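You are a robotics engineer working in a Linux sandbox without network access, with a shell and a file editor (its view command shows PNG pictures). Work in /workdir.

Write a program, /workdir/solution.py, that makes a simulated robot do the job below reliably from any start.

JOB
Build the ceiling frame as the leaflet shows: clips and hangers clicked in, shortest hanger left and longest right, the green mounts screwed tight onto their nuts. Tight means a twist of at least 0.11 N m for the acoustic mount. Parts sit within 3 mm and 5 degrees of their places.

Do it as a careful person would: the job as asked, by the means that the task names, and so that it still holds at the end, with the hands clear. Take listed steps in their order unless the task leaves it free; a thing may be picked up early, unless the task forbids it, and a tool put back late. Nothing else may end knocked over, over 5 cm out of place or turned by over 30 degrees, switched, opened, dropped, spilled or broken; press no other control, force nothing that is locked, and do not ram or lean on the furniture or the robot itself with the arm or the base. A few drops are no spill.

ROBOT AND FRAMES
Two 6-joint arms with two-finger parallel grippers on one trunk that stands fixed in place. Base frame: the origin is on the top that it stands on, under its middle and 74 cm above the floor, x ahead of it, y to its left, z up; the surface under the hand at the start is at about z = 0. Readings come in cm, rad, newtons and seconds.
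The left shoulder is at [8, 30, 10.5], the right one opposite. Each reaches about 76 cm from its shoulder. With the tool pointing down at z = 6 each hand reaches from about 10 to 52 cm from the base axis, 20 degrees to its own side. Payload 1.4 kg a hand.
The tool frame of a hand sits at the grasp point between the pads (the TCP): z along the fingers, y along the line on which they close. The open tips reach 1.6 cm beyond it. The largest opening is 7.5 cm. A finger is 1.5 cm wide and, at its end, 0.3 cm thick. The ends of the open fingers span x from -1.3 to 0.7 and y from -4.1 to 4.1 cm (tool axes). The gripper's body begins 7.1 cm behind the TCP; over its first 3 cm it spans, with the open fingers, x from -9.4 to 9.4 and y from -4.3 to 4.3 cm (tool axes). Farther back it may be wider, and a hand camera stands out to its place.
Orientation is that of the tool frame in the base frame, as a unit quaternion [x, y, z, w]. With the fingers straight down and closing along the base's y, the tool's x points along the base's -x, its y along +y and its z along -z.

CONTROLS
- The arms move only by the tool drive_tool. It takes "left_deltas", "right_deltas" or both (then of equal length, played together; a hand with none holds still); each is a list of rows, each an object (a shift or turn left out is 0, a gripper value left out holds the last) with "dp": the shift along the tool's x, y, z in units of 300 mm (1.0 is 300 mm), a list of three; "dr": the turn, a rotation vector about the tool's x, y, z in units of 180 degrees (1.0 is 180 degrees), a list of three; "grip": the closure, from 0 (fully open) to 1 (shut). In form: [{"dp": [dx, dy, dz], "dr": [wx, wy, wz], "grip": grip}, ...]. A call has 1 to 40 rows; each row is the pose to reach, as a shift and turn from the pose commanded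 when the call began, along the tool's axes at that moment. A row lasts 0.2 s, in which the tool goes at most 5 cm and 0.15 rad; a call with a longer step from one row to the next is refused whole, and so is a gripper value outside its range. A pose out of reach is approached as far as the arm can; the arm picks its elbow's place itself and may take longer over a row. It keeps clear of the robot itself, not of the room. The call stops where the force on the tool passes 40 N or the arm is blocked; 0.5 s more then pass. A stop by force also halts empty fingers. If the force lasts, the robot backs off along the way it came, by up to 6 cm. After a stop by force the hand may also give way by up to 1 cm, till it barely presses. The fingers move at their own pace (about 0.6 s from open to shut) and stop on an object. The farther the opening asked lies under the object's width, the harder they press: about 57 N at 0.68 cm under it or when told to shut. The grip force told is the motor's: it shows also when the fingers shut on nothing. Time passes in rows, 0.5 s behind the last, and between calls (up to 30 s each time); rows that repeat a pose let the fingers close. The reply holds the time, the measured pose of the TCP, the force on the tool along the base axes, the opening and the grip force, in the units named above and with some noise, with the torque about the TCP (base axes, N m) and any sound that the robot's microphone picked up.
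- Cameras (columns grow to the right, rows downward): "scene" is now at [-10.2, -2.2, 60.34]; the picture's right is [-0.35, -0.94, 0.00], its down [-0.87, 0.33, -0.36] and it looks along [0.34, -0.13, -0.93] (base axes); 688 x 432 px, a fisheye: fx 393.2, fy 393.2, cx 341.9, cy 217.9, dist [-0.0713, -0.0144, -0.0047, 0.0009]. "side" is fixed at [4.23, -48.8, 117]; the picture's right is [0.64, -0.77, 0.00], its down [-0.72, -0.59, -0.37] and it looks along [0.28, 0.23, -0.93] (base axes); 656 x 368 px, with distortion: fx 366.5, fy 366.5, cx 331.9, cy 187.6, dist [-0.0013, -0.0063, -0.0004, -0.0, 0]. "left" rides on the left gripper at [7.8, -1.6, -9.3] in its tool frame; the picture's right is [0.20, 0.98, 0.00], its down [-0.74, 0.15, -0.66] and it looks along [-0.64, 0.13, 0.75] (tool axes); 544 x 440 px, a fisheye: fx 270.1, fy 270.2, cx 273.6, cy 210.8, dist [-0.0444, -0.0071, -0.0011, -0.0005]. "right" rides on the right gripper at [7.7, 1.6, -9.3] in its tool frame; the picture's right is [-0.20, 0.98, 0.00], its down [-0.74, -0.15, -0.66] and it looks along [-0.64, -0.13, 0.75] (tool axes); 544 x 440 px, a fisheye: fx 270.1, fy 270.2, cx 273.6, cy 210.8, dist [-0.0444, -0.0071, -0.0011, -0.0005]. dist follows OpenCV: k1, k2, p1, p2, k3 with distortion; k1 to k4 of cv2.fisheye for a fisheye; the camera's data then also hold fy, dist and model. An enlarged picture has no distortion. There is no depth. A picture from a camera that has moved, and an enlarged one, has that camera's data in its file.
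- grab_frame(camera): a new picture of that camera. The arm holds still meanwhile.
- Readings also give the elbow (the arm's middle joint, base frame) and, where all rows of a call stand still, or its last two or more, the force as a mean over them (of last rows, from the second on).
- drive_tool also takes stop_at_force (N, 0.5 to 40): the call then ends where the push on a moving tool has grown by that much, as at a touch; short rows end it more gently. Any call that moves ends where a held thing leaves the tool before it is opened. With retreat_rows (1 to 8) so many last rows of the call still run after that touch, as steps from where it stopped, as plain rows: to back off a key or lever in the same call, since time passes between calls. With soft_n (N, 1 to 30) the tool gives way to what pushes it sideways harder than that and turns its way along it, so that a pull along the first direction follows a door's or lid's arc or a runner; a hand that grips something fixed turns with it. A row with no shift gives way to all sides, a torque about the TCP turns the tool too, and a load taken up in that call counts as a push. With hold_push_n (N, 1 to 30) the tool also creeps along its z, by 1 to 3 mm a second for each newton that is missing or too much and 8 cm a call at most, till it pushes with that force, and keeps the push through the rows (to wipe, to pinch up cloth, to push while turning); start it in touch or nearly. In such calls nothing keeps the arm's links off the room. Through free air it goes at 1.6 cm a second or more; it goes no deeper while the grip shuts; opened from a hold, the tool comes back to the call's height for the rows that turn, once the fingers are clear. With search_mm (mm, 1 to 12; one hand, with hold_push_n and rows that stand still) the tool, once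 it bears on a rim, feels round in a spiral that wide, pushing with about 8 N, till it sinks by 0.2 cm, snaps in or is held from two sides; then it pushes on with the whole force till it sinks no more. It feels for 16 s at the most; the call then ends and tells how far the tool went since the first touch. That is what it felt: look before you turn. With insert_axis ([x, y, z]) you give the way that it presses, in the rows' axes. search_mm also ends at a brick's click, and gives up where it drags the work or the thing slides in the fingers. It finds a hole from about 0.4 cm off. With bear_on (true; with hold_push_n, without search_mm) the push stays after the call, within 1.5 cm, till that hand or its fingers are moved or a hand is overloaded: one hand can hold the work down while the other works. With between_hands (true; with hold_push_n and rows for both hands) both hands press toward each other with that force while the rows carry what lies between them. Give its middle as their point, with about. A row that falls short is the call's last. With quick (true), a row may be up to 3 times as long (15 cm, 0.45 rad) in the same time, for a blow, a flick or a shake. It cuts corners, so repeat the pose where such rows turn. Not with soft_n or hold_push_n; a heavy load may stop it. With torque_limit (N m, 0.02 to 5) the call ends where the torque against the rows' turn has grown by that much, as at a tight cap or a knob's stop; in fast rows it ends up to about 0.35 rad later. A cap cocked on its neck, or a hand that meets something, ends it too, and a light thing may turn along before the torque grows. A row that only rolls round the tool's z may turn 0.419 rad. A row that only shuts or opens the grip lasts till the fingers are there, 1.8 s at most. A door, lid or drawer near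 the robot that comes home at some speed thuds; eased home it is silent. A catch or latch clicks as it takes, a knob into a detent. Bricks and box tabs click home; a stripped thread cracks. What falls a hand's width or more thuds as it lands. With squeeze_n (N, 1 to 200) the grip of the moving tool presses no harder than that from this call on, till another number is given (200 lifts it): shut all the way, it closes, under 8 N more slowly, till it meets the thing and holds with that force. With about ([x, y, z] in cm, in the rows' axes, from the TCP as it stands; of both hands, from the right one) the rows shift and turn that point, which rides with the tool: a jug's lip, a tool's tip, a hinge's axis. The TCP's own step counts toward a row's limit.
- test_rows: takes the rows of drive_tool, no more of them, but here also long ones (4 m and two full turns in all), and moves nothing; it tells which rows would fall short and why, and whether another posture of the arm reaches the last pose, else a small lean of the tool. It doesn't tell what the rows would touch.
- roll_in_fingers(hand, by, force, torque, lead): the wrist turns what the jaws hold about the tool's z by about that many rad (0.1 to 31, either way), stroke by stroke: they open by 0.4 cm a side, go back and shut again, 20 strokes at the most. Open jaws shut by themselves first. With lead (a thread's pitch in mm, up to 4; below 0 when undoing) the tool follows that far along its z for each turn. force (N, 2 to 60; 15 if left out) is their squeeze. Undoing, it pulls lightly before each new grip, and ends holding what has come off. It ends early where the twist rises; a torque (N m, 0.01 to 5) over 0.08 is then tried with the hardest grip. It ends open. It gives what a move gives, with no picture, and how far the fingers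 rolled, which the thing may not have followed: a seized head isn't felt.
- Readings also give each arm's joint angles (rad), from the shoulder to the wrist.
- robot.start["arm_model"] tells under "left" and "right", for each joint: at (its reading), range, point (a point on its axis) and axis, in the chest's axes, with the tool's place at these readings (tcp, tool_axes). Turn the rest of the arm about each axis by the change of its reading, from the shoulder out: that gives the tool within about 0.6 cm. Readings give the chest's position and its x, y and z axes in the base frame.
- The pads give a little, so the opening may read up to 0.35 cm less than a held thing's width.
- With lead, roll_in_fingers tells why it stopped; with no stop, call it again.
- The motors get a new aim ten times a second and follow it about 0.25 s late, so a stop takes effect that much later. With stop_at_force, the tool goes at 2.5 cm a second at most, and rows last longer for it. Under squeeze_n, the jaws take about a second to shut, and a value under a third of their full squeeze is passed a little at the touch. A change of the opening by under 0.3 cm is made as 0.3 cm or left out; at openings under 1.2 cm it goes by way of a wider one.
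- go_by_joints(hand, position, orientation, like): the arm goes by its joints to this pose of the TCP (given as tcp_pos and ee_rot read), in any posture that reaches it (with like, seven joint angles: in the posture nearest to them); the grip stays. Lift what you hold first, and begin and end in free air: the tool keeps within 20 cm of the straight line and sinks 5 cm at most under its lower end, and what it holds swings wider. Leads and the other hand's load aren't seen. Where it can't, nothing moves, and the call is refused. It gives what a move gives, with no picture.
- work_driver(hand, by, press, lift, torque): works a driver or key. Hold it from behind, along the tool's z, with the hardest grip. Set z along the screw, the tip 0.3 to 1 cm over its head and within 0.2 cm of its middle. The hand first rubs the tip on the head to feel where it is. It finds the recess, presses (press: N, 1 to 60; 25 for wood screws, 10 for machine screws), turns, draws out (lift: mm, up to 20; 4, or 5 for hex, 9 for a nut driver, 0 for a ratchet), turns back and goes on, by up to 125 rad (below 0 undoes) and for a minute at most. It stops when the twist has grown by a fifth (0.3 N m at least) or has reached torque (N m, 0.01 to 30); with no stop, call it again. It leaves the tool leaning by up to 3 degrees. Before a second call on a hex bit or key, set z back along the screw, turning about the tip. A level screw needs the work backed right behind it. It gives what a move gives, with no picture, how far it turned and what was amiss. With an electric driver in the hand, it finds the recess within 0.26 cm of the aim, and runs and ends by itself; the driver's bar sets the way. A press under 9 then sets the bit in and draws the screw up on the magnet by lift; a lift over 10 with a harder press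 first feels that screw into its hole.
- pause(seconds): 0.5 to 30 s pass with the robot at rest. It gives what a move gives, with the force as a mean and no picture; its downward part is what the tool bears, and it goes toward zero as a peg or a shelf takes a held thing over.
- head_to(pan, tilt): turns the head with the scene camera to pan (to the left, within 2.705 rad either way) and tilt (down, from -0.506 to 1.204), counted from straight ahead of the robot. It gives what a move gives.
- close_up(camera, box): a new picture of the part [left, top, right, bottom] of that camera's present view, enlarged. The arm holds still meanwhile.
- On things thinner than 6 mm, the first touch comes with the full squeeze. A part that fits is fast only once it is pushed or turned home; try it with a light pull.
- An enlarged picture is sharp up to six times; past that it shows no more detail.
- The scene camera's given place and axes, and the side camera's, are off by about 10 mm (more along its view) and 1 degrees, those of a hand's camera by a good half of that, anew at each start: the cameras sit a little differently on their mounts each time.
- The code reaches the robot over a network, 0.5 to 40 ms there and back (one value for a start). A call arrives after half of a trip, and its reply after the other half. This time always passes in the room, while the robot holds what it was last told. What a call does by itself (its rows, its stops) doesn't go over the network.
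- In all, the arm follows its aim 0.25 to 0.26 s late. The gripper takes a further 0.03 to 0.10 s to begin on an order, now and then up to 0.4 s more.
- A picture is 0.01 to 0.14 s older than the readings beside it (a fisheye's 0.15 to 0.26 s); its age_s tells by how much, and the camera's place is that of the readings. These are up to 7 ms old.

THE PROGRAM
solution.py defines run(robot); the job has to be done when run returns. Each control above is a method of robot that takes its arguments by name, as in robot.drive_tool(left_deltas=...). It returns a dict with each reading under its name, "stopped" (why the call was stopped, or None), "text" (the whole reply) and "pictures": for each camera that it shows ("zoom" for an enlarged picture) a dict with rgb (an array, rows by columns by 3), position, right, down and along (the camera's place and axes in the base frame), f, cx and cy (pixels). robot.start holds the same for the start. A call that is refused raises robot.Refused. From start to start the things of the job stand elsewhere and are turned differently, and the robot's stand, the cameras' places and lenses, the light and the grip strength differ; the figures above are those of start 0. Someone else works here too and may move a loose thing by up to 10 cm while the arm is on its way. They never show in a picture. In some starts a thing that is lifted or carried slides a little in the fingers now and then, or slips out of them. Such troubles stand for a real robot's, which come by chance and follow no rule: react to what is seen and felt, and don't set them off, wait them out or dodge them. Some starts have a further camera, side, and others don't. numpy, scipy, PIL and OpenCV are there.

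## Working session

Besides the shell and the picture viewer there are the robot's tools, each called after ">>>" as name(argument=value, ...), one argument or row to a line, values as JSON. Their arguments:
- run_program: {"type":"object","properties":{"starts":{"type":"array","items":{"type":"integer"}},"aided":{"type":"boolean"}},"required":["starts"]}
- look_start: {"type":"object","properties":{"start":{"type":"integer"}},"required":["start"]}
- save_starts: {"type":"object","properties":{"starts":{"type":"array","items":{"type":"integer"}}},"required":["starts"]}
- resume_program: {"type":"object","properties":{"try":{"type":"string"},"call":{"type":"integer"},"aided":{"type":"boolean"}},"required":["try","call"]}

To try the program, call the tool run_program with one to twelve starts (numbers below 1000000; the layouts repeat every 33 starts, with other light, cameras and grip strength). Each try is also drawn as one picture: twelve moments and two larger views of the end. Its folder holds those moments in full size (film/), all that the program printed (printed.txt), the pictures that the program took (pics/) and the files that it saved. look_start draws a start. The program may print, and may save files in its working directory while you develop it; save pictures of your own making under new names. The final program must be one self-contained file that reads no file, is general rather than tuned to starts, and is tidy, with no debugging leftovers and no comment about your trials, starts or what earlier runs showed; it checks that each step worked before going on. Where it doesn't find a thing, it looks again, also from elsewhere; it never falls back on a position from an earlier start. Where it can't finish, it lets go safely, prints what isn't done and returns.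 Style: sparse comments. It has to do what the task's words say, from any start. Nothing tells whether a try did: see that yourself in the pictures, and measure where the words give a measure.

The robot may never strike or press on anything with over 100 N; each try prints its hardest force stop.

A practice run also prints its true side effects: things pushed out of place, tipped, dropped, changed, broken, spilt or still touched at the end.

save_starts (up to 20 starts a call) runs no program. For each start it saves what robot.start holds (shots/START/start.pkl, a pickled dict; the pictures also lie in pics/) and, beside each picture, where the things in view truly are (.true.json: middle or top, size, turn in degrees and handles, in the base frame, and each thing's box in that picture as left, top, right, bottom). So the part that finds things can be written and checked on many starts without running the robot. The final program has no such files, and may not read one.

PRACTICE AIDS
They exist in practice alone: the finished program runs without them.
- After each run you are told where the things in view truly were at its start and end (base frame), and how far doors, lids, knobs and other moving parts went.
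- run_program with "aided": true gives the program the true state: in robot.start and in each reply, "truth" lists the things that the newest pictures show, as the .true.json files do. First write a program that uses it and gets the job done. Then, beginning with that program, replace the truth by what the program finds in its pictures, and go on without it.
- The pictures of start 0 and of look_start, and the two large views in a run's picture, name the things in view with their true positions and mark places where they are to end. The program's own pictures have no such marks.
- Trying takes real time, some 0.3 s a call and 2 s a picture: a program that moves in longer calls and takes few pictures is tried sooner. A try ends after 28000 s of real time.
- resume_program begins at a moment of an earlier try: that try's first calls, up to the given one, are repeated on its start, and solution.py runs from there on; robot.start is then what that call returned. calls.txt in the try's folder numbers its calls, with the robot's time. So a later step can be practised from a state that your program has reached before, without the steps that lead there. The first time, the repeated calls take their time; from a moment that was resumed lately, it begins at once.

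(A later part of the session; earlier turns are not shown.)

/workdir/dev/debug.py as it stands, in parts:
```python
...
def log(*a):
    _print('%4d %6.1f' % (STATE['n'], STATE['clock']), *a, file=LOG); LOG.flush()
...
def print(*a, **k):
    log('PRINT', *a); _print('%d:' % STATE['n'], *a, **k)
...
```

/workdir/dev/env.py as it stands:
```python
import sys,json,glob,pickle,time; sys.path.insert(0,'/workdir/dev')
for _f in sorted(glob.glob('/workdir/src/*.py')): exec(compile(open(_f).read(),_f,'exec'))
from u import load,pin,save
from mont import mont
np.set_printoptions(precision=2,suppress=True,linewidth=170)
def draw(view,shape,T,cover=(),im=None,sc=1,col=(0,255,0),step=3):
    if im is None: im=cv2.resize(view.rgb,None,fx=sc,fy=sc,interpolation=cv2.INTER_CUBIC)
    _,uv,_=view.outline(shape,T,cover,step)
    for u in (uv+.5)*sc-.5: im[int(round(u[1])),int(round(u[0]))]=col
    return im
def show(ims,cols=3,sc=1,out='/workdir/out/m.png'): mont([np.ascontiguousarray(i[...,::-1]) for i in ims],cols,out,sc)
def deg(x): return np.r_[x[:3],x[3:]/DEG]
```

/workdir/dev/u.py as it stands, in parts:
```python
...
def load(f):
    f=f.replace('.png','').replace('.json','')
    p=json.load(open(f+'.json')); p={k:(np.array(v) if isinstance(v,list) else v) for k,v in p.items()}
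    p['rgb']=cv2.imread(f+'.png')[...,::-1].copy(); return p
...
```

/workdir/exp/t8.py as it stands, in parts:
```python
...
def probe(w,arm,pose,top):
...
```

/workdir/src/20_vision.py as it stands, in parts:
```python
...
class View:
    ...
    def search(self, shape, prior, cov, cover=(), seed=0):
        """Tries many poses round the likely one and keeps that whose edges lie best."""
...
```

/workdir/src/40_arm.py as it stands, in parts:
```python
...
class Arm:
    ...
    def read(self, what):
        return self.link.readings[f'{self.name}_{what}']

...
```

```bash
cd /workdir && cat src/80_skills.py; cat dev/debug.py; cat exp/t8.py; cat dev/t_plan.py; cat dev/sim.py
```

```text
# ---------------------------------------------------------------- handling

GRIPPED = spread((0.25, 0.06, 0.25), (1.5, 3, 1.5))
TIGHT = 0.5  # N m as read; well over what is asked plus the wrist's own friction

# Ways in for a part's lower end: outward, up, tilt in degrees
CLIP_WAY = [(0.35, 3.6, 6), (0.35, 3.5, 12), (0.35, 3.0, 12), (0.35, 2.6, 12), (0.35, 2.35, 12), (0, 2.35, 12),
            (-0.3, 2.35, 12), (-0.6, 2.35, 12), (-0.6, 2.35, 12), (-0.6, 2.25, 8), (-0.6, 2.1, 4),
            (-0.6, 1.9, 0), (-0.5, 1.5, 0), (-0.2, 1.1, 0), (0, 0.7, 0), (0, 0.4, 0)]
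CHANNEL_WAY = [(-0.3, 1.7, 2), (-0.5, 1.6, 4), (-0.5, 1.6, 4), (-0.5, 1.2, 4), (-0.5, 0.8, 4), (-0.5, 0.45, 4),
               (-0.5, 0.45, 4), (-0.1, 0.45, 4), (0.3, 0.45, 4), (0.75, 0.45, 4), (0.75, 0.45, 4), (0.75, 0.45, 2.6),
               (0.75, 0.4, 1.3), (0.75, 0.3, 0), (0.75, 0.3, 0), (0.35, 0.3, 0), (0, 0.3, 0)]


class Builder(Worker):
    def sight(self, arm, part):
        """Finds a loose part with the hand camera; returns its pose as the arm has to aim at it."""
        look = arm.look(part.corners(), 70)
        fit = recognise(look, part, self.table.bodies(but=part), 0.7 if part.vague else 0.4)
        if not fit:
            raise Lost(part)
        part.vague = False
        return look.seen(fit)

    def look_at_held(self, arm, points=()):
        """Measures how the part sits in the fingers, in a picture that also takes in points."""
        part = arm.held
        look = arm.look(np.vstack([part.corners(arm.tool() @ part.in_hand), *points]), 70)
        fits = []
        for widening in (1, 12):
            fits.append(look.view.locate(part.kind.shape, inv(arm.eye()) @ part.in_hand,
                                         moved(GRIPPED * widening, inv(part.in_hand)), look.riders, 2 + widening // 4))
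            if fits[0].score > 0.48:
                break
        fit = fits[-1] if fits[-1].score > fits[0].score + 0.04 else fits[0]
        if fit.score < 0.33:
            part.grasp = Grasp(part.grasp.pose, part.grasp.width, False, 2)
            raise Trouble(f'the {part.kind.name} is not seen in the fingers')
        part.in_hand = arm.eye() @ fit.pose
        look.riders.append((part.kind.shape, fit.pose, 0.1))
        return look

    def pick(self, arm, part, grasp):
        kind, tool = part.kind, part.pose @ grasp.pose
        opening = opening_for(arm, [tool, tool @ shift(z=-1), tool @ BACK], grasp.width, self.table.obstacles([part]))
        self.travel(arm, arm.solve(tool @ BACK), opening)
        for back in (2, 0):
            seen = self.sight(arm, part)
            if part.kind is not kind or np.greater(gap(tool, part.pose @ grasp.pose), (1.0, 8)).any():
                return
            there = arm.reach(seen @ grasp.pose @ shift(z=-back), step=0.7, within=0.15 + back / 10)
        if not there:
            raise Trouble(f'the fingers do not get to the {kind.name}')
        tool = arm.tool()
        width = arm.grip(0, squeeze_n=200)
        if width < 0.3 or abs(width - grasp.width + 0.1) > (1.5 if grasp.rough else 0.35):
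            arm.grip(opening)
            raise Trouble(f'the fingers have missed the {kind.name}')
        part.in_hand, part.grasp, arm.held = inv(tool) @ seen, grasp, part
        part.in_hand[1, 3] -= apply(part.in_hand, [grasp.pose[:3, 3]])[0, 1]
        self.withdraw(arm)
        if not grasp.rough:
            self.look_at_held(arm)

    def let_go(self, arm, more):
        part = arm.release()
        arm.grip(min(arm.read('grip_width') + more, 7.5))
        part.vague = True
        self.withdraw(arm)

    def put_down(self, arm, pose, rest):
        part = arm.held
        self.travel(arm, arm.solve(shift(z=2) @ pose @ inv(part.in_hand) @ shift(z=-1)))
        if not part.grasp.rough:
            self.look_at_held(arm)
        goal = pose @ inv(part.in_hand)
        arm.reach(shift(z=1.2) @ goal, within=0.5)
        arm.go(shift(z=0.6) @ goal, step=0.4)
        met = arm.feel_down(2.2)
        log('DOWN', met, (arm.tool() - goal)[:3, 3])
        part.rest = rest
        self.let_go(arm, 2.2)
        part.lay(part.pose)

    def find_frame(self, look):
        fit = look.find(self.table.frame, self.table.jig, FIXED, (), 2)
        if fit.score < 0.3 and fit.count > 60:
            raise Trouble('the jig is not seen from the hand')
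        look.learn(fit, self.table.jig, FIXED)
        return fit.pose

    def aim(self, arm, place):
        """The tool pose, as the arm has to aim, that has the held part at its place in the jig."""
        part, table = arm.held, self.table
        look = self.look_at_held(arm, [part.corners(table.jig @ place)])
        frame = self.find_frame(look)
        if part.kind is MOUNT:
            hanger = min(table.fitted, key=lambda other: gap(other.place, place)[0] + 99 * (other.kind not in HANGERS))
            fit = look.view.locate(hanger.kind.shape, frame @ hanger.place, spread((0.15, 0.08, 0.04), 0.5), look.riders)
            frame = fit.pose @ inv(hanger.place) if fit.score > 0.4 else frame
        goal = look.camera @ frame @ place @ inv(part.in_hand)
        if not np.isfinite(effort(arm, goal)):
            raise Trouble(f'the {part.kind.name} cannot be fitted as it is held')
        return goal

    def line_up(self, arm, place):
        """Brings the held part to just over its place; returns the tool pose that has it home."""
        part, entry = arm.held, arm.held.kind.entry
        self.travel(arm, arm.solve(shift(z=entry + 1.5) @ self.table.jig @ place @ inv(part.in_hand)))
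        goal = self.aim(arm, place)
        for _ in range(4):
            arm.reach(shift(z=entry + 0.5) @ goal, step=0.7, within=0.07)
            goal = self.aim(arm, place)
            off = (arm.tool() @ part.in_hand - goal @ part.in_hand)[:3, 3]
            log('LINEUP', off, untwist(arm.tool() @ inv(goal))[3:] / DEG)
            if np.hypot(*off[:2]) < 0.15 and gap(arm.tool(), goal)[1] < 1.5:
                break
        return goal

    def hook_in(self, arm, goal, end, way):
        """Tilts the held part, lays its lower end against what it fits to, and rights it there."""
        held = arm.held.in_hand
        ways = [np.array([goal @ held @ shift(s * (end + out), 0, up) @ turn('y', s * tilt * DEG)
                          @ shift(-s * end) @ inv(held) for out, up, tilt in way]) for s in SIDES]
        arm.trace(max(ways, key=lambda tools: min(room_in_joints(arm.solve(tools)).min(), 0.1)
                      + 0.01 * self.random.random()))

    def press_home(self, arm, snaps):
        """Pushes harder and harder till one more snap is heard."""
        q, force = arm.q(), 0
        while self.link.snaps == snaps and force < 42:
            force += 6
            if arm.push(q, force - 6, force)['stopped']:
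                break
        else:
            arm.push(q, force, 0)
        log('PRESS', force, self.link.snaps > snaps)
        if self.link.snaps == snaps:
            raise Trouble(f'the {arm.held.kind.name} does not click in')

    def inspect(self, arm, part, place):
        """Checks that a part lies at its place; where it does not, notes how it lies."""
        table, home = self.table, self.table.jig @ place
        look = arm.look(part.corners(home), 90)
        riders = list(look.riders)
        look.riders.append((part.kind.shape, inv(look.camera) @ home, 0.1))
        frame = self.find_frame(look)
        fit = look.view.locate(part.kind.shape, frame @ place, spread(0.3, 2), riders + [(table.frame, frame, 0)], 3)
        log('INSPECT', part.kind.name, '%.2f' % fit.score, fit.count, deg(untwist(inv(frame @ place) @ fit.pose)))
        if fit.score < 0.33:
            raise Lost(part)
        part.rest, part.pose = None, table.jig @ inv(frame) @ fit.pose
        ends = [(s * part.kind.shape.high[0], 0, 1) for s in SIDES]
        if np.abs(apply(inv(home) @ part.pose, ends) - ends)[:, 1:].max() > 0.55:
            raise Trouble(f'the {part.kind.name} does not lie in its place')

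    def fit(self, arm, pose, place):
        """Lowers the held part into its place, which it is to fill in this pose, and clicks it in if it clicks."""
        part, turned = arm.held, inv(self.table.jig) @ pose
        kind, snaps = part.kind, self.link.snaps
        goal = self.line_up(arm, turned)
        if kind is CLIP:
            self.hook_in(arm, goal, 2.45, CLIP_WAY)
        elif kind in CHANNELS:
            self.hook_in(arm, goal, kind.shape.high[0], CHANNEL_WAY)
        else:
            arm.go(shift(z=1.1 if kind is MOUNT else 0.6) @ goal, step=0.3)
        met = arm.feel_down(2.0)
        height = (arm.tool() - goal)[2, 3]
        log('SEATED', met, (arm.tool() - goal)[:3, 3])
        if height > (0.7 if kind is MOUNT else 0.45) and self.link.snaps == snaps:
            raise Trouble(f'the {kind.name} does not go in')
        if kind is CLIP or kind in HANGERS:
            self.press_home(arm, snaps)
        self.let_go(arm, 1.0)
        if kind in CHANNELS:
            self.inspect(arm, part, turned)
        self.table.fit_in(part, place)

    def screw_down(self, part):
        """Turns a mount down its rod, stroke by stroke, till it is tight."""
        table = self.table
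        tools, arm = max(((turning_range(arm, part.pose, table.obstacles([part])), arm) for arm in self.arms),
                         key=lambda pair: len(pair[0]))
        if len(tools) < 6:
            raise Trouble('there is no room to turn the mount')
        if not self.prepare(arm):
            return
        self.travel(arm, arm.solve(shift(z=1.5) @ tools[0] @ shift(z=-1.5)), 5.6)
        look = arm.look(part.corners(), 110)
        frame = self.find_frame(look)
        fit = look.view.locate(MOUNT.shape, frame @ part.place @ shift(z=0.2), spread(0.15, (0.3, 0.3, 0.01)), look.riders)
        if fit.score < 0.3:
            raise Trouble('the mount is not seen on its rod')
        axis = shift(*look.seen(fit)[:3, 3])
        log('MOUNT', arm.name, len(tools) * 6, '%.2f' % fit.score, untwist(inv(frame @ part.place) @ fit.pose)[:3])
        tools = shift(*(axis - part.pose)[:3, 3] - (0, 0, 0.15)) @ tools
        arm.reach(tools[0], step=0.7, within=0.2)
        turned, stiff = 0, False
        while not part.fast and turned < 7 * 360:
            if abs(arm.grip(0, squeeze_n=30 if stiff else 16) - 3.7) > 0.3:
                break
            if stiff:
                for _ in range(15):
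                    arm.trace([axis @ turn('z', -2 * DEG) @ inv(axis) @ arm.tool()] * 4)
                    part.fast = arm.read('wrist_torque')[2] > TIGHT
                    if part.fast:
                        break
                stiff = False
            else:
                stiff = bool(arm.trace([*tools[1:], tools[-1]], torque_limit=0.15)['stopped'])
            at = gap(tools, arm.tool())[1].argmin()
            turned += 6 * max(at, 2)
            arm.grip(4.9)
            if not part.fast:
                arm.trace([*tools[at::-1], tools[0]])
        log('TURNED', turned, part.fast)
        arm.grip(5.6, squeeze_n=200)
        self.withdraw(arm)
        if not part.fast:
            raise Trouble('the mount does not get tight')

    def prepare(self, arm):
        """Clears the way for an arm and calibrates it; tells whether plans made for it before still hold."""
        ready = arm.ready
        self.park(self.other(arm))
        self.calibrate(arm)
        return ready

    def advance(self):
        """Does the next thing that the frame needs."""
        table = self.table
        for part in table.fitted:
            if not part.fast:
                return self.screw_down(part)
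        kind = table.undone()[0][0]
        places = [place for other, place in table.undone() if other is kind][:1 if kind is MOUNT else None]
        holder = next((arm for arm in self.arms if arm.held), None)
        parts = [holder.held] if holder else [part for part in table.loose if part.kind is kind]
        if not parts:
            for part in table.loose:
                part.vague |= part.kind in kind.family
            return self.survey()
        hop = next_hop(table, self.arms, parts, places, self.random)
        log('HOP', describe(hop))
        if hop is None and holder:
            return self.put_down(holder, holder.held.pose, holder.held.rest)
        if hop is None:
            parts[0].vague = True
            self.confirm()
            raise Trouble(f'no way is found to bring the {kind.name} to its place')
        try:
            if hop.place is not None and holder:
                self.fit(holder, hop.pose, hop.place)
            elif holder:
                self.put_down(holder, hop.pose, hop.rest)
            elif self.prepare(hop.arm):
                self.pick(hop.arm, hop.part, hop.grasp)
        except Trouble:
            hop.arm.failed.append((hop.pose if holder else hop.part.pose) @ hop.grasp.pose)
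            raise

    def persist(self, action, *arguments):
        """Carries an action out; a part that goes missing on the way is looked for."""
        try:
            action(*arguments)
        except Lost as lost:
            print('Setback:', lost)
            self.table.loose.remove(lost.part)
            self.persist(self.survey, lost.part.middle())
        except Trouble as trouble:
            print('Setback:', trouble)

    def finish(self):
        """Sets down what is still held and takes the hands clear."""
        for arm in self.arms:
            if arm.held:
                self.persist(self.put_down, arm, arm.held.pose, arm.held.rest)
            self.persist(self.park, arm)

    def build(self):
        self.find_jig()
        self.persist(self.survey)
        patience = 0
        while (left := len(self.table.undone())) and patience < 24:
            self.persist(self.advance)
            patience = patience + 1 if len(self.table.undone()) == left else 0
        self.finish()


def run(robot):
    builder = Builder(robot)
    try:
        builder.build()
    except Trouble as trouble:
        print('Stopped:', trouble)
    undone = [kind.name for kind, _ in builder.table.undone()]
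    print('Not done: ' + ', '.join(undone) if undone else 'The ceiling frame is built.')
# ---- development hooks (never part of the final program)
import pickle, sys, time, traceback
np.set_printoptions(precision=2, suppress=True, linewidth=200)
LOG = open('log.txt', 'w'); FITS = []; META = {}; STATE = {'n': 0, 'clock': 0, 'truth': None}
_print = print
def log(*a):
    _print('%4d %6.1f' % (STATE['n'], STATE['clock']), *a, file=LOG); LOG.flush()
def deg(x): return np.r_[x[:3], x[3:] / DEG]
def name_of(shape):
    for k in [LONG, SHORT, CLIP, MOUNT] + HANGERS:
        if k.shape is shape: return k.name
    return 'leaflet' if shape is LEAFLET else 'frame' if len(shape.solids) > 30 else 'other%d' % len(shape.solids)
_call = Link.__call__
def call(self, name, **k):
    STATE['n'] += 1
    r = _call(self, name, **k); STATE['clock'] = r.get('clock', STATE['clock'])
    if 'truth' in r: STATE['truth'] = r['truth']
    if name not in ('close_up', 'head_to', 'pause'):
        h = k.get('hand') or ('left' if 'left_deltas' in k else 'right'); opts = {a: b for a, b in k.items() if 'deltas' not in a}
        extra = [l for l in r['text'].split('\n') if l.strip() and not l.startswith(('clock', 'left_', 'right_', 'chest', 'head', 'truth')) and 'joints allow' not in l and not (l.startswith('stops so far') and len(l) < 20)]
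        log(' .', name[:5], h[0], len(k.get(h + '_deltas', ())), opts or '', np.array(r[h + '_tcp_pos']), 'F', np.array(r[h + '_wrist_force']), 'M', np.array(r[h + '_wrist_torque']), 'w', r[h + '_grip_width'], r[h + '_finger_force'], ' | '.join(extra)[:400])
    return r
Link.__call__ = call
_picture = Link.picture
def picture(self, camera, *a, **k):
    v = _picture(self, camera, *a, **k); v.n = STATE['n']; v.cam = camera
    cv2.imwrite('p%d.jpg' % v.n, v.rgb[..., ::-1], [1, 97]); META[v.n] = (v.f, v.centre, v.given); return v
Link.picture = picture
_locate = View.locate
def locate(self, shape, prior, cov, cover=(), searches=2):
    f = _locate(self, shape, prior, cov, cover, searches); who = sys._getframe(2).f_code.co_name
    if who != 'spot_parts':
        log(' fit', self.cam, 'pic', self.n, name_of(shape), 's %.2f n %d p %.0f sur %.1f' % (f.score, f.count, f.proof, f.surprise), deg(untwist(inv(prior) @ f.pose)))
        FITS.append((self.n, name_of(shape), f.score, self.outline(shape, f.pose, cover, 3)[1].astype('f2'), prior, cov, f.pose, f.information, [(c[0].solids if len(c[0].solids) < 30 else len(c[0].solids), c[1], c[2]) for c in cover] if self.cam != 'scene' else None))
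    return f
View.locate = locate
def traced(cls, *names):
    for n in names:
        def wrap(fn, n=n):
            def g(self, *a, **k):
                log('>', n, *[getattr(x, 'name', None) or getattr(getattr(x, 'kind', None), 'name', '') for x in a])
                try: return fn(self, *a, **k)
                except Trouble as e: log('! trouble in', n, e); raise
            return g
        if hasattr(cls, n): setattr(cls, n, wrap(getattr(cls, n)))
traced(Worker, 'find_jig', 'survey', 'confirm', 'search_by_hand', 'search_by_head')
def dump(w=None):
    pickle.dump(FITS, open('fits.pkl', 'wb')); pickle.dump(META, open('meta.pkl', 'wb'))

traced(Builder, 'pick', 'put_down', 'fit', 'screw_down')
def describe(hop):
    if hop is None: return 'none'
    T = hop.pose @ hop.grasp.pose; P = hop.part.pose @ hop.grasp.pose
    return '%s %s %s lean %.0f to %s lean %.0f w %.1f%s %s cost %.1f' % (hop.part.kind.name, hop.arm.name, hop.part.middle().round(1), np.arccos(-P[2, 2].clip(-1, 1)) / DEG, T[:3, 3].round(1), np.arccos(-T[2, 2].clip(-1, 1)) / DEG, hop.grasp.width, ' rough' * hop.grasp.rough, 'PLACE' if hop.place is not None else 'spot', hop.cost)
def print(*a, **k):
    log('PRINT', *a); _print('%d:' % STATE['n'], *a, **k)
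_advance = Builder.advance
def advance(self):
    self.link('pause', seconds=0.5); checkpoint(self); _advance(self)
Builder.advance = advance
_survey = Worker.survey
def survey(self, *a):
    _survey(self, *a); log('KNOWN', ' '.join('%s(%.0f,%.0f)' % (p.kind.name[0] + p.kind.name.split()[-1][:2], *p.middle()[:2]) for p in self.table.loose), 'missing', [k.name for k in self.missing()])
Worker.survey = survey
_run = run
def run(robot):
    t0 = time.time()
    try: _run(robot)
    except Exception: _print('\n'.join(l[:160] for l in traceback.format_exc(limit=-4).split('\n') if '~~' not in l and '^^' not in l))
    finally: dump(); _print('real %.0f s, cpu %.0f s' % (time.time() - t0, time.process_time()))
KINDS = [LONG, SHORT, CLIP, MOUNT] + HANGERS
def shared(w):
    return [w.link, JIG] + KINDS + [r for k in KINDS for r in k.rests] + [p for s in STEPS for _, p in s] + [w.head.calibration.model] + w.arms + [Part, Table, Shape, Hop, Grasp, JIG.telltale]
def checkpoint(w, **more):
    S = shared(w)
    class P(pickle.Pickler):
        def persistent_id(self, o): return next((i for i, x in enumerate(S) if x is o), None)
    cal = lambda c: {k: v for k, v in c.__dict__.items() if k != 'model'}
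    with open('cp_%d.pkl' % STATE['n'], 'wb') as f:
        P(f).dump(dict(table=w.table, head=cal(w.head.calibration), arms=[({k: v for k, v in a.__dict__.items() if k != 'calibration'}, cal(a.calibration)) for a in w.arms], more=more, lenses={k: {**v, 'rgb': v['rgb'].shape} for k, v in w.link.start['pictures'].items()}))
def restore(robot, folder, n):
    class R:
        start = pickle.load(open('/workdir/shots/0/start.pkl', 'rb')); Refused = robot.Refused
    w = Builder(R); S = shared(w)
    class U(pickle.Unpickler):
        def persistent_load(self, i): return S[i]
    d = U(open('/workdir/runs/%s/cp_%d.pkl' % (folder, n), 'rb')).load()
    w.table = d['table']; w.head.calibration.__dict__.update(d['head'])
    for a, (own, cal) in zip(w.arms, d['arms']): a.__dict__.update(own); a.calibration.__dict__.update(cal)
    w.link.robot = robot; w.link.start = {'pictures': {k: {**v, 'rgb': np.zeros(v['rgb']) if isinstance(v['rgb'], tuple) else v['rgb']} for k, v in d['lenses'].items()}}; STATE['n'] = n
    w.link.readings = robot.start
    return w, d['more']
def truth_of(name):
    return [(t['centre'], t.get('yaw'), t.get('tilt')) for t in STATE['truth'] or [] if name in t['name']]
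PLACES=[s[0][1] for s in STEPS[-3:]]
def offs(w,arm,turned):
    goal=w.aim(arm,turned); return goal,(arm.tool()@arm.held.in_hand-goal@arm.held.in_hand)[:3,3]
def probe(w,arm,pose,top):
    turned=inv(w.table.jig)@pose; part=arm.held
    w.travel(arm,arm.solve(shift(z=top+1)@w.table.jig@turned@inv(part.in_hand)))
    goal=w.aim(arm,turned)
    for h in [x for x in (5.5,5.5,4.7,3.7,3.5,2.7,1.7,1.4) if x<=top]:
        arm.reach(shift(z=h)@goal,step=0.5,within=0.07); goal,off=offs(w,arm,turned)
        log('  h',h,off,arm.read('wrist_force'))
        if off[2]>h+0.35: print('  blocked at',h,off); break
    else:
        arm.go(shift(z=1.1)@goal,step=0.3); arm.feel_down(2.0)
    goal,off=offs(w,arm,turned); print('  seated',off)
    if 0.6<off[2]<1.3:
        r=arm.drive(np.array([arm.read_tool()]*2),hold_push_n=8,search_mm=4,insert_axis=(-arm.tool()[2,:3]).tolist())
        goal,off=offs(w,arm,turned); print('  searched',off,[l for l in r['text'].split('\n') if 'sank' in l or 'search' in l or 'felt' in l])
    return off[2]
def lift(arm,n):
    z0=arm.read('tcp_pos')[2]; out=[]
    for i in range(n):
        arm.drive(np.array([shift(z=0.4)@arm.read_tool()]*2)); F=arm.read('wrist_force')[2]; out.append((round(arm.read('tcp_pos')[2]-z0,1),F))
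        if F<-8: break
    print('  lift',out)
def bring(w,part,place):
    for _ in range(12):
        holder=next((a for a in w.arms if a.held),None)
        hop=next_hop(w.table,w.arms,[part],[place],w.random); log('HOP',describe(hop))
        if holder and hop.place is not None: return holder,hop.pose
        if holder: w.put_down(holder,hop.pose,hop.rest)
        elif w.prepare(hop.arm): w.pick(hop.arm,hop.part,hop.grasp)
def _run(robot):
    w,_=restore(robot,'029_start0',785); w.link('pause',seconds=0.5)
    near=lambda x,y:min(w.table.loose,key=lambda p:np.hypot(*(p.middle()[:2]-(x,y))))
    for name,part,order,top in (('m0',near(57,10),(2,1,0),2),('m2',near(53,20),(1,2),5.5),('m1',near(49,11),(1,),2)):
        for k in order:
            print(name,'on',k); arm,pose=bring(w,part,PLACES[k]); h=probe(w,arm,pose,top)
            if k==order[-1] and h<0.5:
                print('  LEFT'); w.let_go(arm,1.0); w.table.fit_in(part,PLACES[k]); break
            lift(arm,5); w.withdraw(arm)
        else: return
exec(open('/workdir/dev/sim.py').read())
for s in map(int,sys.argv[1:]):
    w=world(s); t=w.table; t0=time.time(); out=[]
    for step in STEPS:
        places=[p for _,p in step]; kind=step[0][0]
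        while places:
            cands=[p for p in t.loose if p.kind is kind]
            if not cands: break
            hops=[h for h in [next_hop(t,w.arms,cands,places,w.random)] if h]
            if not hops:
                p=cands[0]; m=p.middle()[:2]; d=m-[6,30*np.sign(m[1])]
                out.append('FAIL(%s r%.0f rel%.0f)'%(kind.name,np.linalg.norm(d),((heading(p.pose@inv(p.rest))-np.arctan2(d[1],d[0]))/DEG+180)%360-180)); t.fit_in(p,places.pop(0)); continue
            h=min(hops,key=lambda h:h.cost); seq=''
            for _ in range(6):
                T=h.pose@h.grasp.pose
                seq+='%s%d'%(h.arm.name[0].upper(),np.arccos(-T[2,2])/DEG+.5)+'r'*h.grasp.rough+'o'*(h.grasp.price>0 and not h.grasp.rough)
                if h.place is not None: break
                h.part.rest,h.part.pose=h.rest,h.pose; h=next_hop(t,w.arms,[h.part],places,w.random)
                if h is None: break
            if h is None or h.place is None: out.append('LOST '+kind.name+seq); t.fit_in(cands[0],places.pop(0)); continue
            out.append(seq); t.fit_in(h.part,h.place); places=[p for p in places if p is not h.place]
        out.append('|')
    out+=[max(6*len(turning_range(a,t.jig@st[0][1],t.obstacles(but=[p for p in t.fitted if p.kind is MOUNT]))) for a in w.arms).__str__() for st in STEPS[-3:]]
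    print(s,int(t.jig[1,3]),' '.join(out),'%.0fs'%(time.time()-t0),flush=True)
exec(open('/workdir/dev/env.py').read())
class FakeRobot:
    class Refused(Exception): pass
    def __init__(self,s): self.start=pickle.load(open(f'/workdir/shots/{s}/start.pkl','rb'))
NAMES={'long channel':LONG,'short channel':SHORT,'saddle clip':CLIP,'acoustic mount':MOUNT,**{k.name:k for k in HANGERS}}
def part_of(t):
    k=NAMES[t['name']]; rest=k.rests[0]
    return Part(k,rest,flat(*t['centre'][:2],t['yaw']*DEG)@rest)
def world(s):
    w=Worker(FakeRobot(s)); B=pickle.load(open('/workdir/out/boards.pkl','rb'))[s]
    w.table.jig=flat(36 if B[0,3]>32.5 else 30,B[1,3],heading(B)); w.table.leaflet=w.table.jig@shift(17.2)@turn('y',32*DEG)
    w.table.loose=[part_of(t) for t in json.load(open(f'/workdir/shots/{s}/pics/000_scene.true.json'))['things']]
    for p in w.table.loose: p.vague=False
    for a in w.arms: a.ready=True
    return w
def resume(folder,n):
    import os; os.chdir('/tmp'); g=globals()
    if 'restore' not in g: exec(open('/workdir/dev/debug.py').read(),g)
    class R(FakeRobot):
        def pause(self,seconds): return {**self.start,'text':'','stopped':None}
    return restore(R(0),folder,n)
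```

```bash
cd /workdir && cat exp/t7.py | head -40; echo ------; cat exp/t6.py | head -40; echo -----; cat dev/lg.sh; grep -n "fit acoustic\|> fit mount" runs/029_start21/log.txt | head; awk '/> fit mount/{c++} c==1' runs/029_start21/log.txt | head -70 | cut -c1-190
```

```text
def _run(robot):
    w=Builder(robot); arm=w.arms[0]; arm.calibration.values[:]=0; R=np.random.default_rng(1); out=[]
    arm.follow([arm.q(), np.array([0,0.1,1.7,1.3,0,0])])
    while len(out)<500:
        a=R.uniform(-1.6,1.6); r=R.uniform(9,24)
        T=shift(6+r*np.cos(a),30+r*np.sin(a),R.uniform(1,12))@turn('z',R.uniform(-np.pi,np.pi))@turn('y',R.uniform(0,70)*DEG)@turn('z',R.uniform(-np.pi,np.pi))@DOWN
        q=joints(arm.base,T)
        if room_in_joints(q)<0.03: continue
        mid,rad=arm.balls(q,4); F=arm.frames(q); sh,el=F[1][:3,3],F[2][:3,3]; off=mid-sh; up=el-sh; al=np.clip(off@up/26.4**2,0,1)
        own=(np.linalg.norm(off-al[:,None]*up,axis=1)-rad)[6:].min()
        if not 2.5<own<9 or (mid[:,2]-rad).min()<0: continue
        path=chain(arm.base,np.linspace(arm.q(),q,5)[1:])[-1]
        rows=[{'dp':(x[:3]/30).tolist(),'dr':(x[3:]/np.pi).tolist()} for x in untwist(inv(arm.read_tool())@path)]
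        try: t=robot.test_rows(left_deltas=rows)['text']
        except robot.Refused as e: t='REF '+str(e)
        out.append((q,t))
    pickle.dump(out,open('probe.pkl','wb'))
------
def _run(robot):
    w=Builder(robot); w.find_jig(); w.persist(w.survey); w.link('pause',seconds=0.5); checkpoint(w)
-----
#!/bin/bash
# usage: lg.sh [run] [grep -v pattern]
d=${1:-$(ls -d /workdir/runs/* | tail -1)}
grep -v "> park\|> calib\|> sight${2:+\\|$2}" $d/log.txt | cut -c1-${W:-220}
```

```bash
cd /workdir && grep -n "^ *[0-9]* *[0-9.]* > fit" runs/029_start21/log.txt | tail -4; n=$(grep -n "^ *[0-9]* *[0-9.]* > fit" runs/029_start21/log.txt | tail -1 | cut -d: -f1); sed -n "$n,+62p" runs/029_start21/log.txt | cut -c1-170; python3 - <<'E'
import pickle,collections
P=pickle.load(open('/workdir/runs/030_start0/probe.pkl','rb'))
c=collections.Counter(t[:260] for q,t in P)
import re
c=collections.Counter(re.sub(r'[-\d.]+','#',t)[:330] for q,t in P)
for t,n in c.most_common(6): print(n,t)
E
```

```text
1340: 970 1291.3 > fit right  
1425:1042 1477.8 > fit right  
1449:1055 1493.2 > fit right  
1581:1169 1734.2 > fit right  
1169 1734.2 > fit right  
1170 1738.5  . drive r 15  [ 35.79 -37.26  19.64] F [-3.3  0.7 -2.8] M [-0.02 -0.02  0.04] w 3.7 53.6 
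1171 1738.5  fit right pic 1171 mount s 0.49 n 249 p 60 sur 0.4 [-0.09  0.02  0.06 -0.07  0.33 -0.27]
1171 1738.5  fit right pic 1171 frame s 0.57 n 958 p 310 sur 1.4 [-0.13  0.11 -0.02  0.01  0.26 -0.06]
1171 1738.5  fit right pic 1171 long hanger s 0.61 n 138 p 48 sur 0.9 [ 0.07 -0.   -0.01  0.05 -0.32 -0.07]
1172 1740.7  . drive r 4  [ 35.79 -37.25  18.16] F [ 1.3 -0.7  0.4] M [-0.02  0.03  0.06] w 3.7 53.2 
1173 1741.7  . drive r 2  [ 35.75 -37.18  18.19] F [ 1.1 -0.4 -0.1] M [-0.01  0.   -0.02] w 3.7 52.9 
1174 1741.7  fit right pic 1174 mount s 0.49 n 297 p 72 sur 0.8 [ 0.02 -0.01 -0.01 -0.03 -0.06 -1.15]
1174 1741.7  fit right pic 1174 frame s 0.56 n 885 p 276 sur 1.3 [ 0.01  0.12  0.05 -0.09 -0.06  0.15]
1174 1741.7  fit right pic 1174 long hanger s 0.65 n 84 p 26 sur 0.7 [ 0.04  0.01  0.01  0.1  -0.27  0.13]
1174 1741.7 LINEUP [-0.09 -0.07  1.34] [ 0.09  0.07 -1.56]
1175 1743.5  . drive r 2  [ 35.77 -37.05  18.24] F [-0.8  0.4 -1. ] M [ 0.02  0.01 -0.01] w 3.7 52.4 
1176 1744.5  . drive r 2  [ 35.78 -37.13  18.29] F [-0.6 -0.5 -0.9] M [ 0.01  0.   -0.03] w 3.7 53.0 
1177 1744.5  fit right pic 1177 mount s 0.48 n 295 p 67 sur 0.5 [-0.01 -0.03  0.   -0.36  0.13 -0.56]
1177 1744.5  fit right pic 1177 mount s 0.49 n 296 p 70 sur 0.4 [-0.01 -0.04 -0.   -0.53  0.16 -1.89]
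1177 1744.5  fit right pic 1177 frame s 0.56 n 898 p 279 sur 0.8 [-0.01  0.04  0.06 -0.07 -0.08  0.05]
1177 1744.5  fit right pic 1177 long hanger s 0.69 n 81 p 29 sur 0.7 [-0.03  0.03  0.01  0.2   0.15 -0.08]
1177 1744.5 LINEUP [-0.03  0.05  1.42] [-0.47 -0.16 -0.41]
1178 1746.9  . drive r 3  [ 35.83 -37.08  18.29] F [0.2 0.5 0.4] M [ 0.03 -0.01 -0.03] w 3.7 52.7 
1179 1747.8  . drive r 2  [ 35.89 -37.16  17.99] F [ 0.7 -0.6  0.4] M [ 0.    0.06 -0.04] w 3.7 53.3 
1180 1748.7  . drive r 2  [ 35.9  -37.17  17.72] F [0.9 0.6 2. ] M [ 0.01  0.   -0.03] w 3.7 53.3 
1181 1749.7  . drive r 2  [ 35.89 -37.17  17.7 ] F [1.3 0.8 1.8] M [ 0.02 -0.01 -0.03] w 3.7 52.8 
1182 1750.6  . drive r 2  [ 35.87 -37.17  17.68] F [ 0.9 -0.5  3.4] M [0.01 0.   0.  ] w 3.7 52.8 
1183 1751.5  . drive r 2  [ 35.81 -37.19  17.35] F [0.3 0.5 1.3] M [ 0.01  0.07 -0.01] w 3.7 52.4 
1184 1752.4  . drive r 2  [ 35.86 -37.22  17.08] F [ 1.2 -0.3  4.1] M [ 0.06  0.16 -0.02] w 3.7 52.7 
1185 1753.4  . drive r 2  [ 35.87 -37.22  17.06] F [ 0.6 -0.6  6.5] M [ 0.08  0.2  -0.02] w 3.7 52.8 
1186 1754.3  . drive r 2  [ 35.87 -37.21  17.04] F [0.6 0.  7. ] M [0.07 0.19 0.03] w 3.7 52.9 
1187 1755.2  . drive r 2  [ 35.87 -37.22  17.03] F [-0.3 -0.5  6.9] M [ 0.09  0.18 -0.05] w 3.7 53.3 
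1188 1756.1  . drive r 2  [ 35.92 -37.23  17.07] F [-1.9  0.9  0.5] M [-0.01 -0.19 -0.03] w 3.7 52.9 
1188 1756.1 SEATED True [ 0.08 -0.01  0.21]
1189 1757.3  . drive r 2  [ 35.97 -37.23  16.88] F [-0.8  0.3  0.1] M [-0.04  0.    0.02] w 4.68 0.1 
1190 1759.0  . drive r 6  [ 35.09 -37.08  21.27] F [-1.1  0.2 -0.3] M [-0.01 -0.01 -0.02] w 4.68 0.1 
1191 1760.0 > screw_down mount
1192 1762.9  . drive r 10  [ 35.86 -37.57  19.88] F [ 2.1 -0.4  1.4] M [ 0.03  0.   -0.03] w 5.59 0.1 
1193 1762.9  fit right pic 1193 frame s 0.55 n 2072 p 629 sur 1.9 [ 0.03 -0.04 -0.01 -0.29 -0.11  0.33]
1193 1762.9  fit right pic 1193 mount s 0.62 n 142 p 53 sur 1.7 [-0.02 -0.09  0.1   0.35 -0.21  0.  ]
1193 1762.9 MOUNT right 132 0.62 [-0.02 -0.09  0.3 ]
1194 1766.3  . drive r 6  [ 36.09 -37.58  17.01] F [1.1 0.  0.6] M [ 0.01 -0.01  0.01] w 5.59 0.0 
1195 1768.7  . drive r 2 {'squeeze_n': 16} [ 35.99 -37.48  17.02] F [ 0.4 -0.1  0.4] M [-0.02 -0.03 -0.02] w 3.67 14.4 
1196 1773.6  . drive r 22 {'torque_limit': 0.15} [ 36.02 -36.92  16.96] F [-1.7 -0.1 -0.5] M [ 0.04 -0.09  0.01] w 3.67 14.7 
1197 1774.7  . drive r 2  [ 36.04 -37.09  17.08] F [-1.1  0.4 -0.1] M [-0.02  0.01  0.01] w 4.87 0.0 
1198 1779.8  . drive r 23  [ 36.08 -37.5   17.06] F [-0.1 -0.5  0.4] M [ 0.01 -0.01 -0.02] w 4.87 0.1 
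1199 1781.6  . drive r 2 {'squeeze_n': 16} [ 36.09 -37.49  17.04] F [-0.2  0.   0.3] M [-0.03 -0.01 -0.01] w 3.7 12.8 
1200 1787.3  . drive r 22 {'torque_limit': 0.15} [ 36.02 -37.04  16.99] F [-2.5 -0.5 -0.8] M [ 0.   -0.1   0.04] w 3.7 12.1 
1201 1788.4  . drive r 2  [ 36.05 -37.06  17.03] F [-2.   0.4 -1. ] M [ 0.    0.   -0.02] w 4.89 0.1 
1202 1793.5  . drive r 23  [ 36.03 -37.55  17.09] F [-2.6  0.9 -2.6] M [-0.02  0.   -0.02] w 4.89 0.2 
1203 1795.3  . drive r 2 {'squeeze_n': 16} [ 36.03 -37.53  17.07] F [-1.4  0.1 -1.2] M [0.02 0.05 0.01] w 3.7 13.0 
1204 1801.0  . drive r 22 {'torque_limit': 0.15} [ 35.98 -37.02  17.02] F [-2.   0.7 -0.2] M [ 0.03 -0.09  0.03] w 3.7 12.8 
1205 1802.1  . drive r 2  [ 36.   -37.05  17.03] F [-1.4  0.5 -1.5] M [ 0.03 -0.02 -0.01] w 4.89 0.1 
1206 1807.3  . drive r 23  [ 36.07 -37.54  17.08] F [2.  0.3 1.2] M [ 0.    0.04 -0.04] w 4.89 0.0 
1207 1809.0  . drive r 2 {'squeeze_n': 16} [ 36.07 -37.48  17.08] F [-0.8  0.3  0.4] M [ 0.    0.01 -0.05] w 3.67 15.9 
1208 1814.3  . drive r 22 {'torque_limit': 0.15} [ 35.96 -37.11  17.  ] F [-0.6 -0.3  0. ] M [-0.03  0.12  0.03] w 3.67 15.8 
1209 1815.4  . drive r 2  [ 35.94 -37.15  17.07] F [-1.3 -0.6 -1.2] M [ 0.   -0.04 -0.01] w 4.87 0.0 
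1210 1820.6  . drive r 23  [ 36.23 -37.45  17.14] F [-1.6  1.  -2.2] M [-0.03 -0.02 -0.04] w 4.87 0.1 
1211 1822.3  . drive r 2 {'squeeze_n': 16} [ 36.24 -37.42  17.12] F [-1.1  0.7  0.2] M [-0.04 -0.05 -0.01] w 3.7 13.1 
1212 1827.6  . drive r 22 {'torque_limit': 0.15} [ 36.02 -37.21  17.05] F [ 0.  -0.8 -0.2] M [-0.02  0.1   0.01] w 3.7 12.7 
1213 1828.7  . drive r 2  [ 36.04 -37.2   17.04] F [-0.1 -0.3  0. ] M [ 0.02 -0.01  0.01] w 4.89 0.1 
1214 1833.9  . drive r 23  [ 35.95 -37.34  17.09] F [-0.6  0.7 -1.1] M [-0.02  0.01 -0.04] w 4.89 0.0 
1215 1835.6  . drive r 2 {'squeeze_n': 16} [ 36.1  -37.35  17.07] F [ 1.  -1.  -0.1] M [0.02 0.03 0.03] w 3.67 12.8 
1216 1840.5  . drive r 22 {'torque_limit': 0.15} [ 36.   -37.1   17.04] F [-1.2 -1.  -0.1] M [ 0.01 -0.05  0.05] w 3.67 13.3 
1217 1841.6  . drive r 2  [ 36.04 -37.04  17.03] F [-0.5 -0.4 -1.1] M [ 0.04 -0.06  0.01] w 4.87 0.0 
1218 1846.8  . drive r 23  [ 35.98 -37.59  17.12] F [-1.1  0.2 -2.2] M [-0.03 -0.02 -0.04] w 4.87 0.0 
1219 1848.5  . drive r 2 {'squeeze_n': 16} [ 35.97 -37.57  17.12] F [-1.   0.  -0.2] M [-0.02  0.   -0.01] w 3.7 14.5 
294 every row is in reach
104 left hand would fall short: row # (row #: the arm would meet the robot's body; short by # cm and # rad; no clear posture reaches the last pose from here; it does with the tool turned by [#, #, #] rad about the base axes)
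58 left hand would fall short: row # (row #: the arm would meet the robot's body; short by # cm and # rad; no clear posture reaches the last pose from here)
16 left hand would fall short: row #, # (row #: the arm would meet the robot's body; short by # cm and # rad; no clear posture reaches the last pose from here)
11 left hand would fall short: row #, # (row #: the arm would meet the robot's body; short by # cm and # rad; no clear posture reaches the last pose from here; it does with the tool turned by [#, #, #] rad about the base axes)
8 left hand would fall short: row # (row #: the arm would meet the robot's body; short by # cm and # rad; another posture of the arm reaches the last pose)
```

```bash
cd /workdir && python3 - <<'E'
import re,numpy as np,glob
for f in ['029_start21','029_start0','029_start3','028_start2','028_start21']:
    L=open(f'runs/{f}/log.txt').read().split('\n'); F=[]
    for a,b in zip(L,L[1:]):
        if ' . drive' in a and ' fit ' in b and 'pic' in b:
            m=re.search(r'F \[(.*?)\]',a); F.append(list(map(float,m.group(1).split())))
    F=np.array(F); n=np.linalg.norm(F,axis=1)
    print(f,len(F),np.percentile(n,[50,90,99,100]).round(1),np.percentile(F[:,2],[1,10,50,90,99]).round(1))
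E
grep -h "out of reach" runs/029_start3/log.txt | head -3 | cut -c1-520; grep -c "out of reach" runs/029_*/log.txt runs/028_*/log.txt
```

```text
029_start21 201 [1.8 4.3 7.9 8.9] [-2.8 -1.6 -0.2  1.   1.9]
029_start0 190 [ 1.8 20.2 26.4 29.4] [-2.8 -1.7  0.  19.2 24.9]
029_start3 155 [1.9 4.1 6.5 6.9] [-2.7 -2.  -0.4  0.9  1.7]
028_start2 37 [2.4 3.9 4.7 4.8] [-2.5 -2.1 -0.6  1.   2.1]
028_start21 49 [1.9 4.5 6.5 6.6] [-2.6 -2.1 -0.3  1.   1.6]
runs/029_start0/log.txt:31
runs/029_start21/log.txt:75
runs/029_start3/log.txt:0
runs/028_start0/log.txt:0
runs/028_start2/log.txt:0
runs/028_start21/log.txt:0
runs/028_start3/log.txt:0
```

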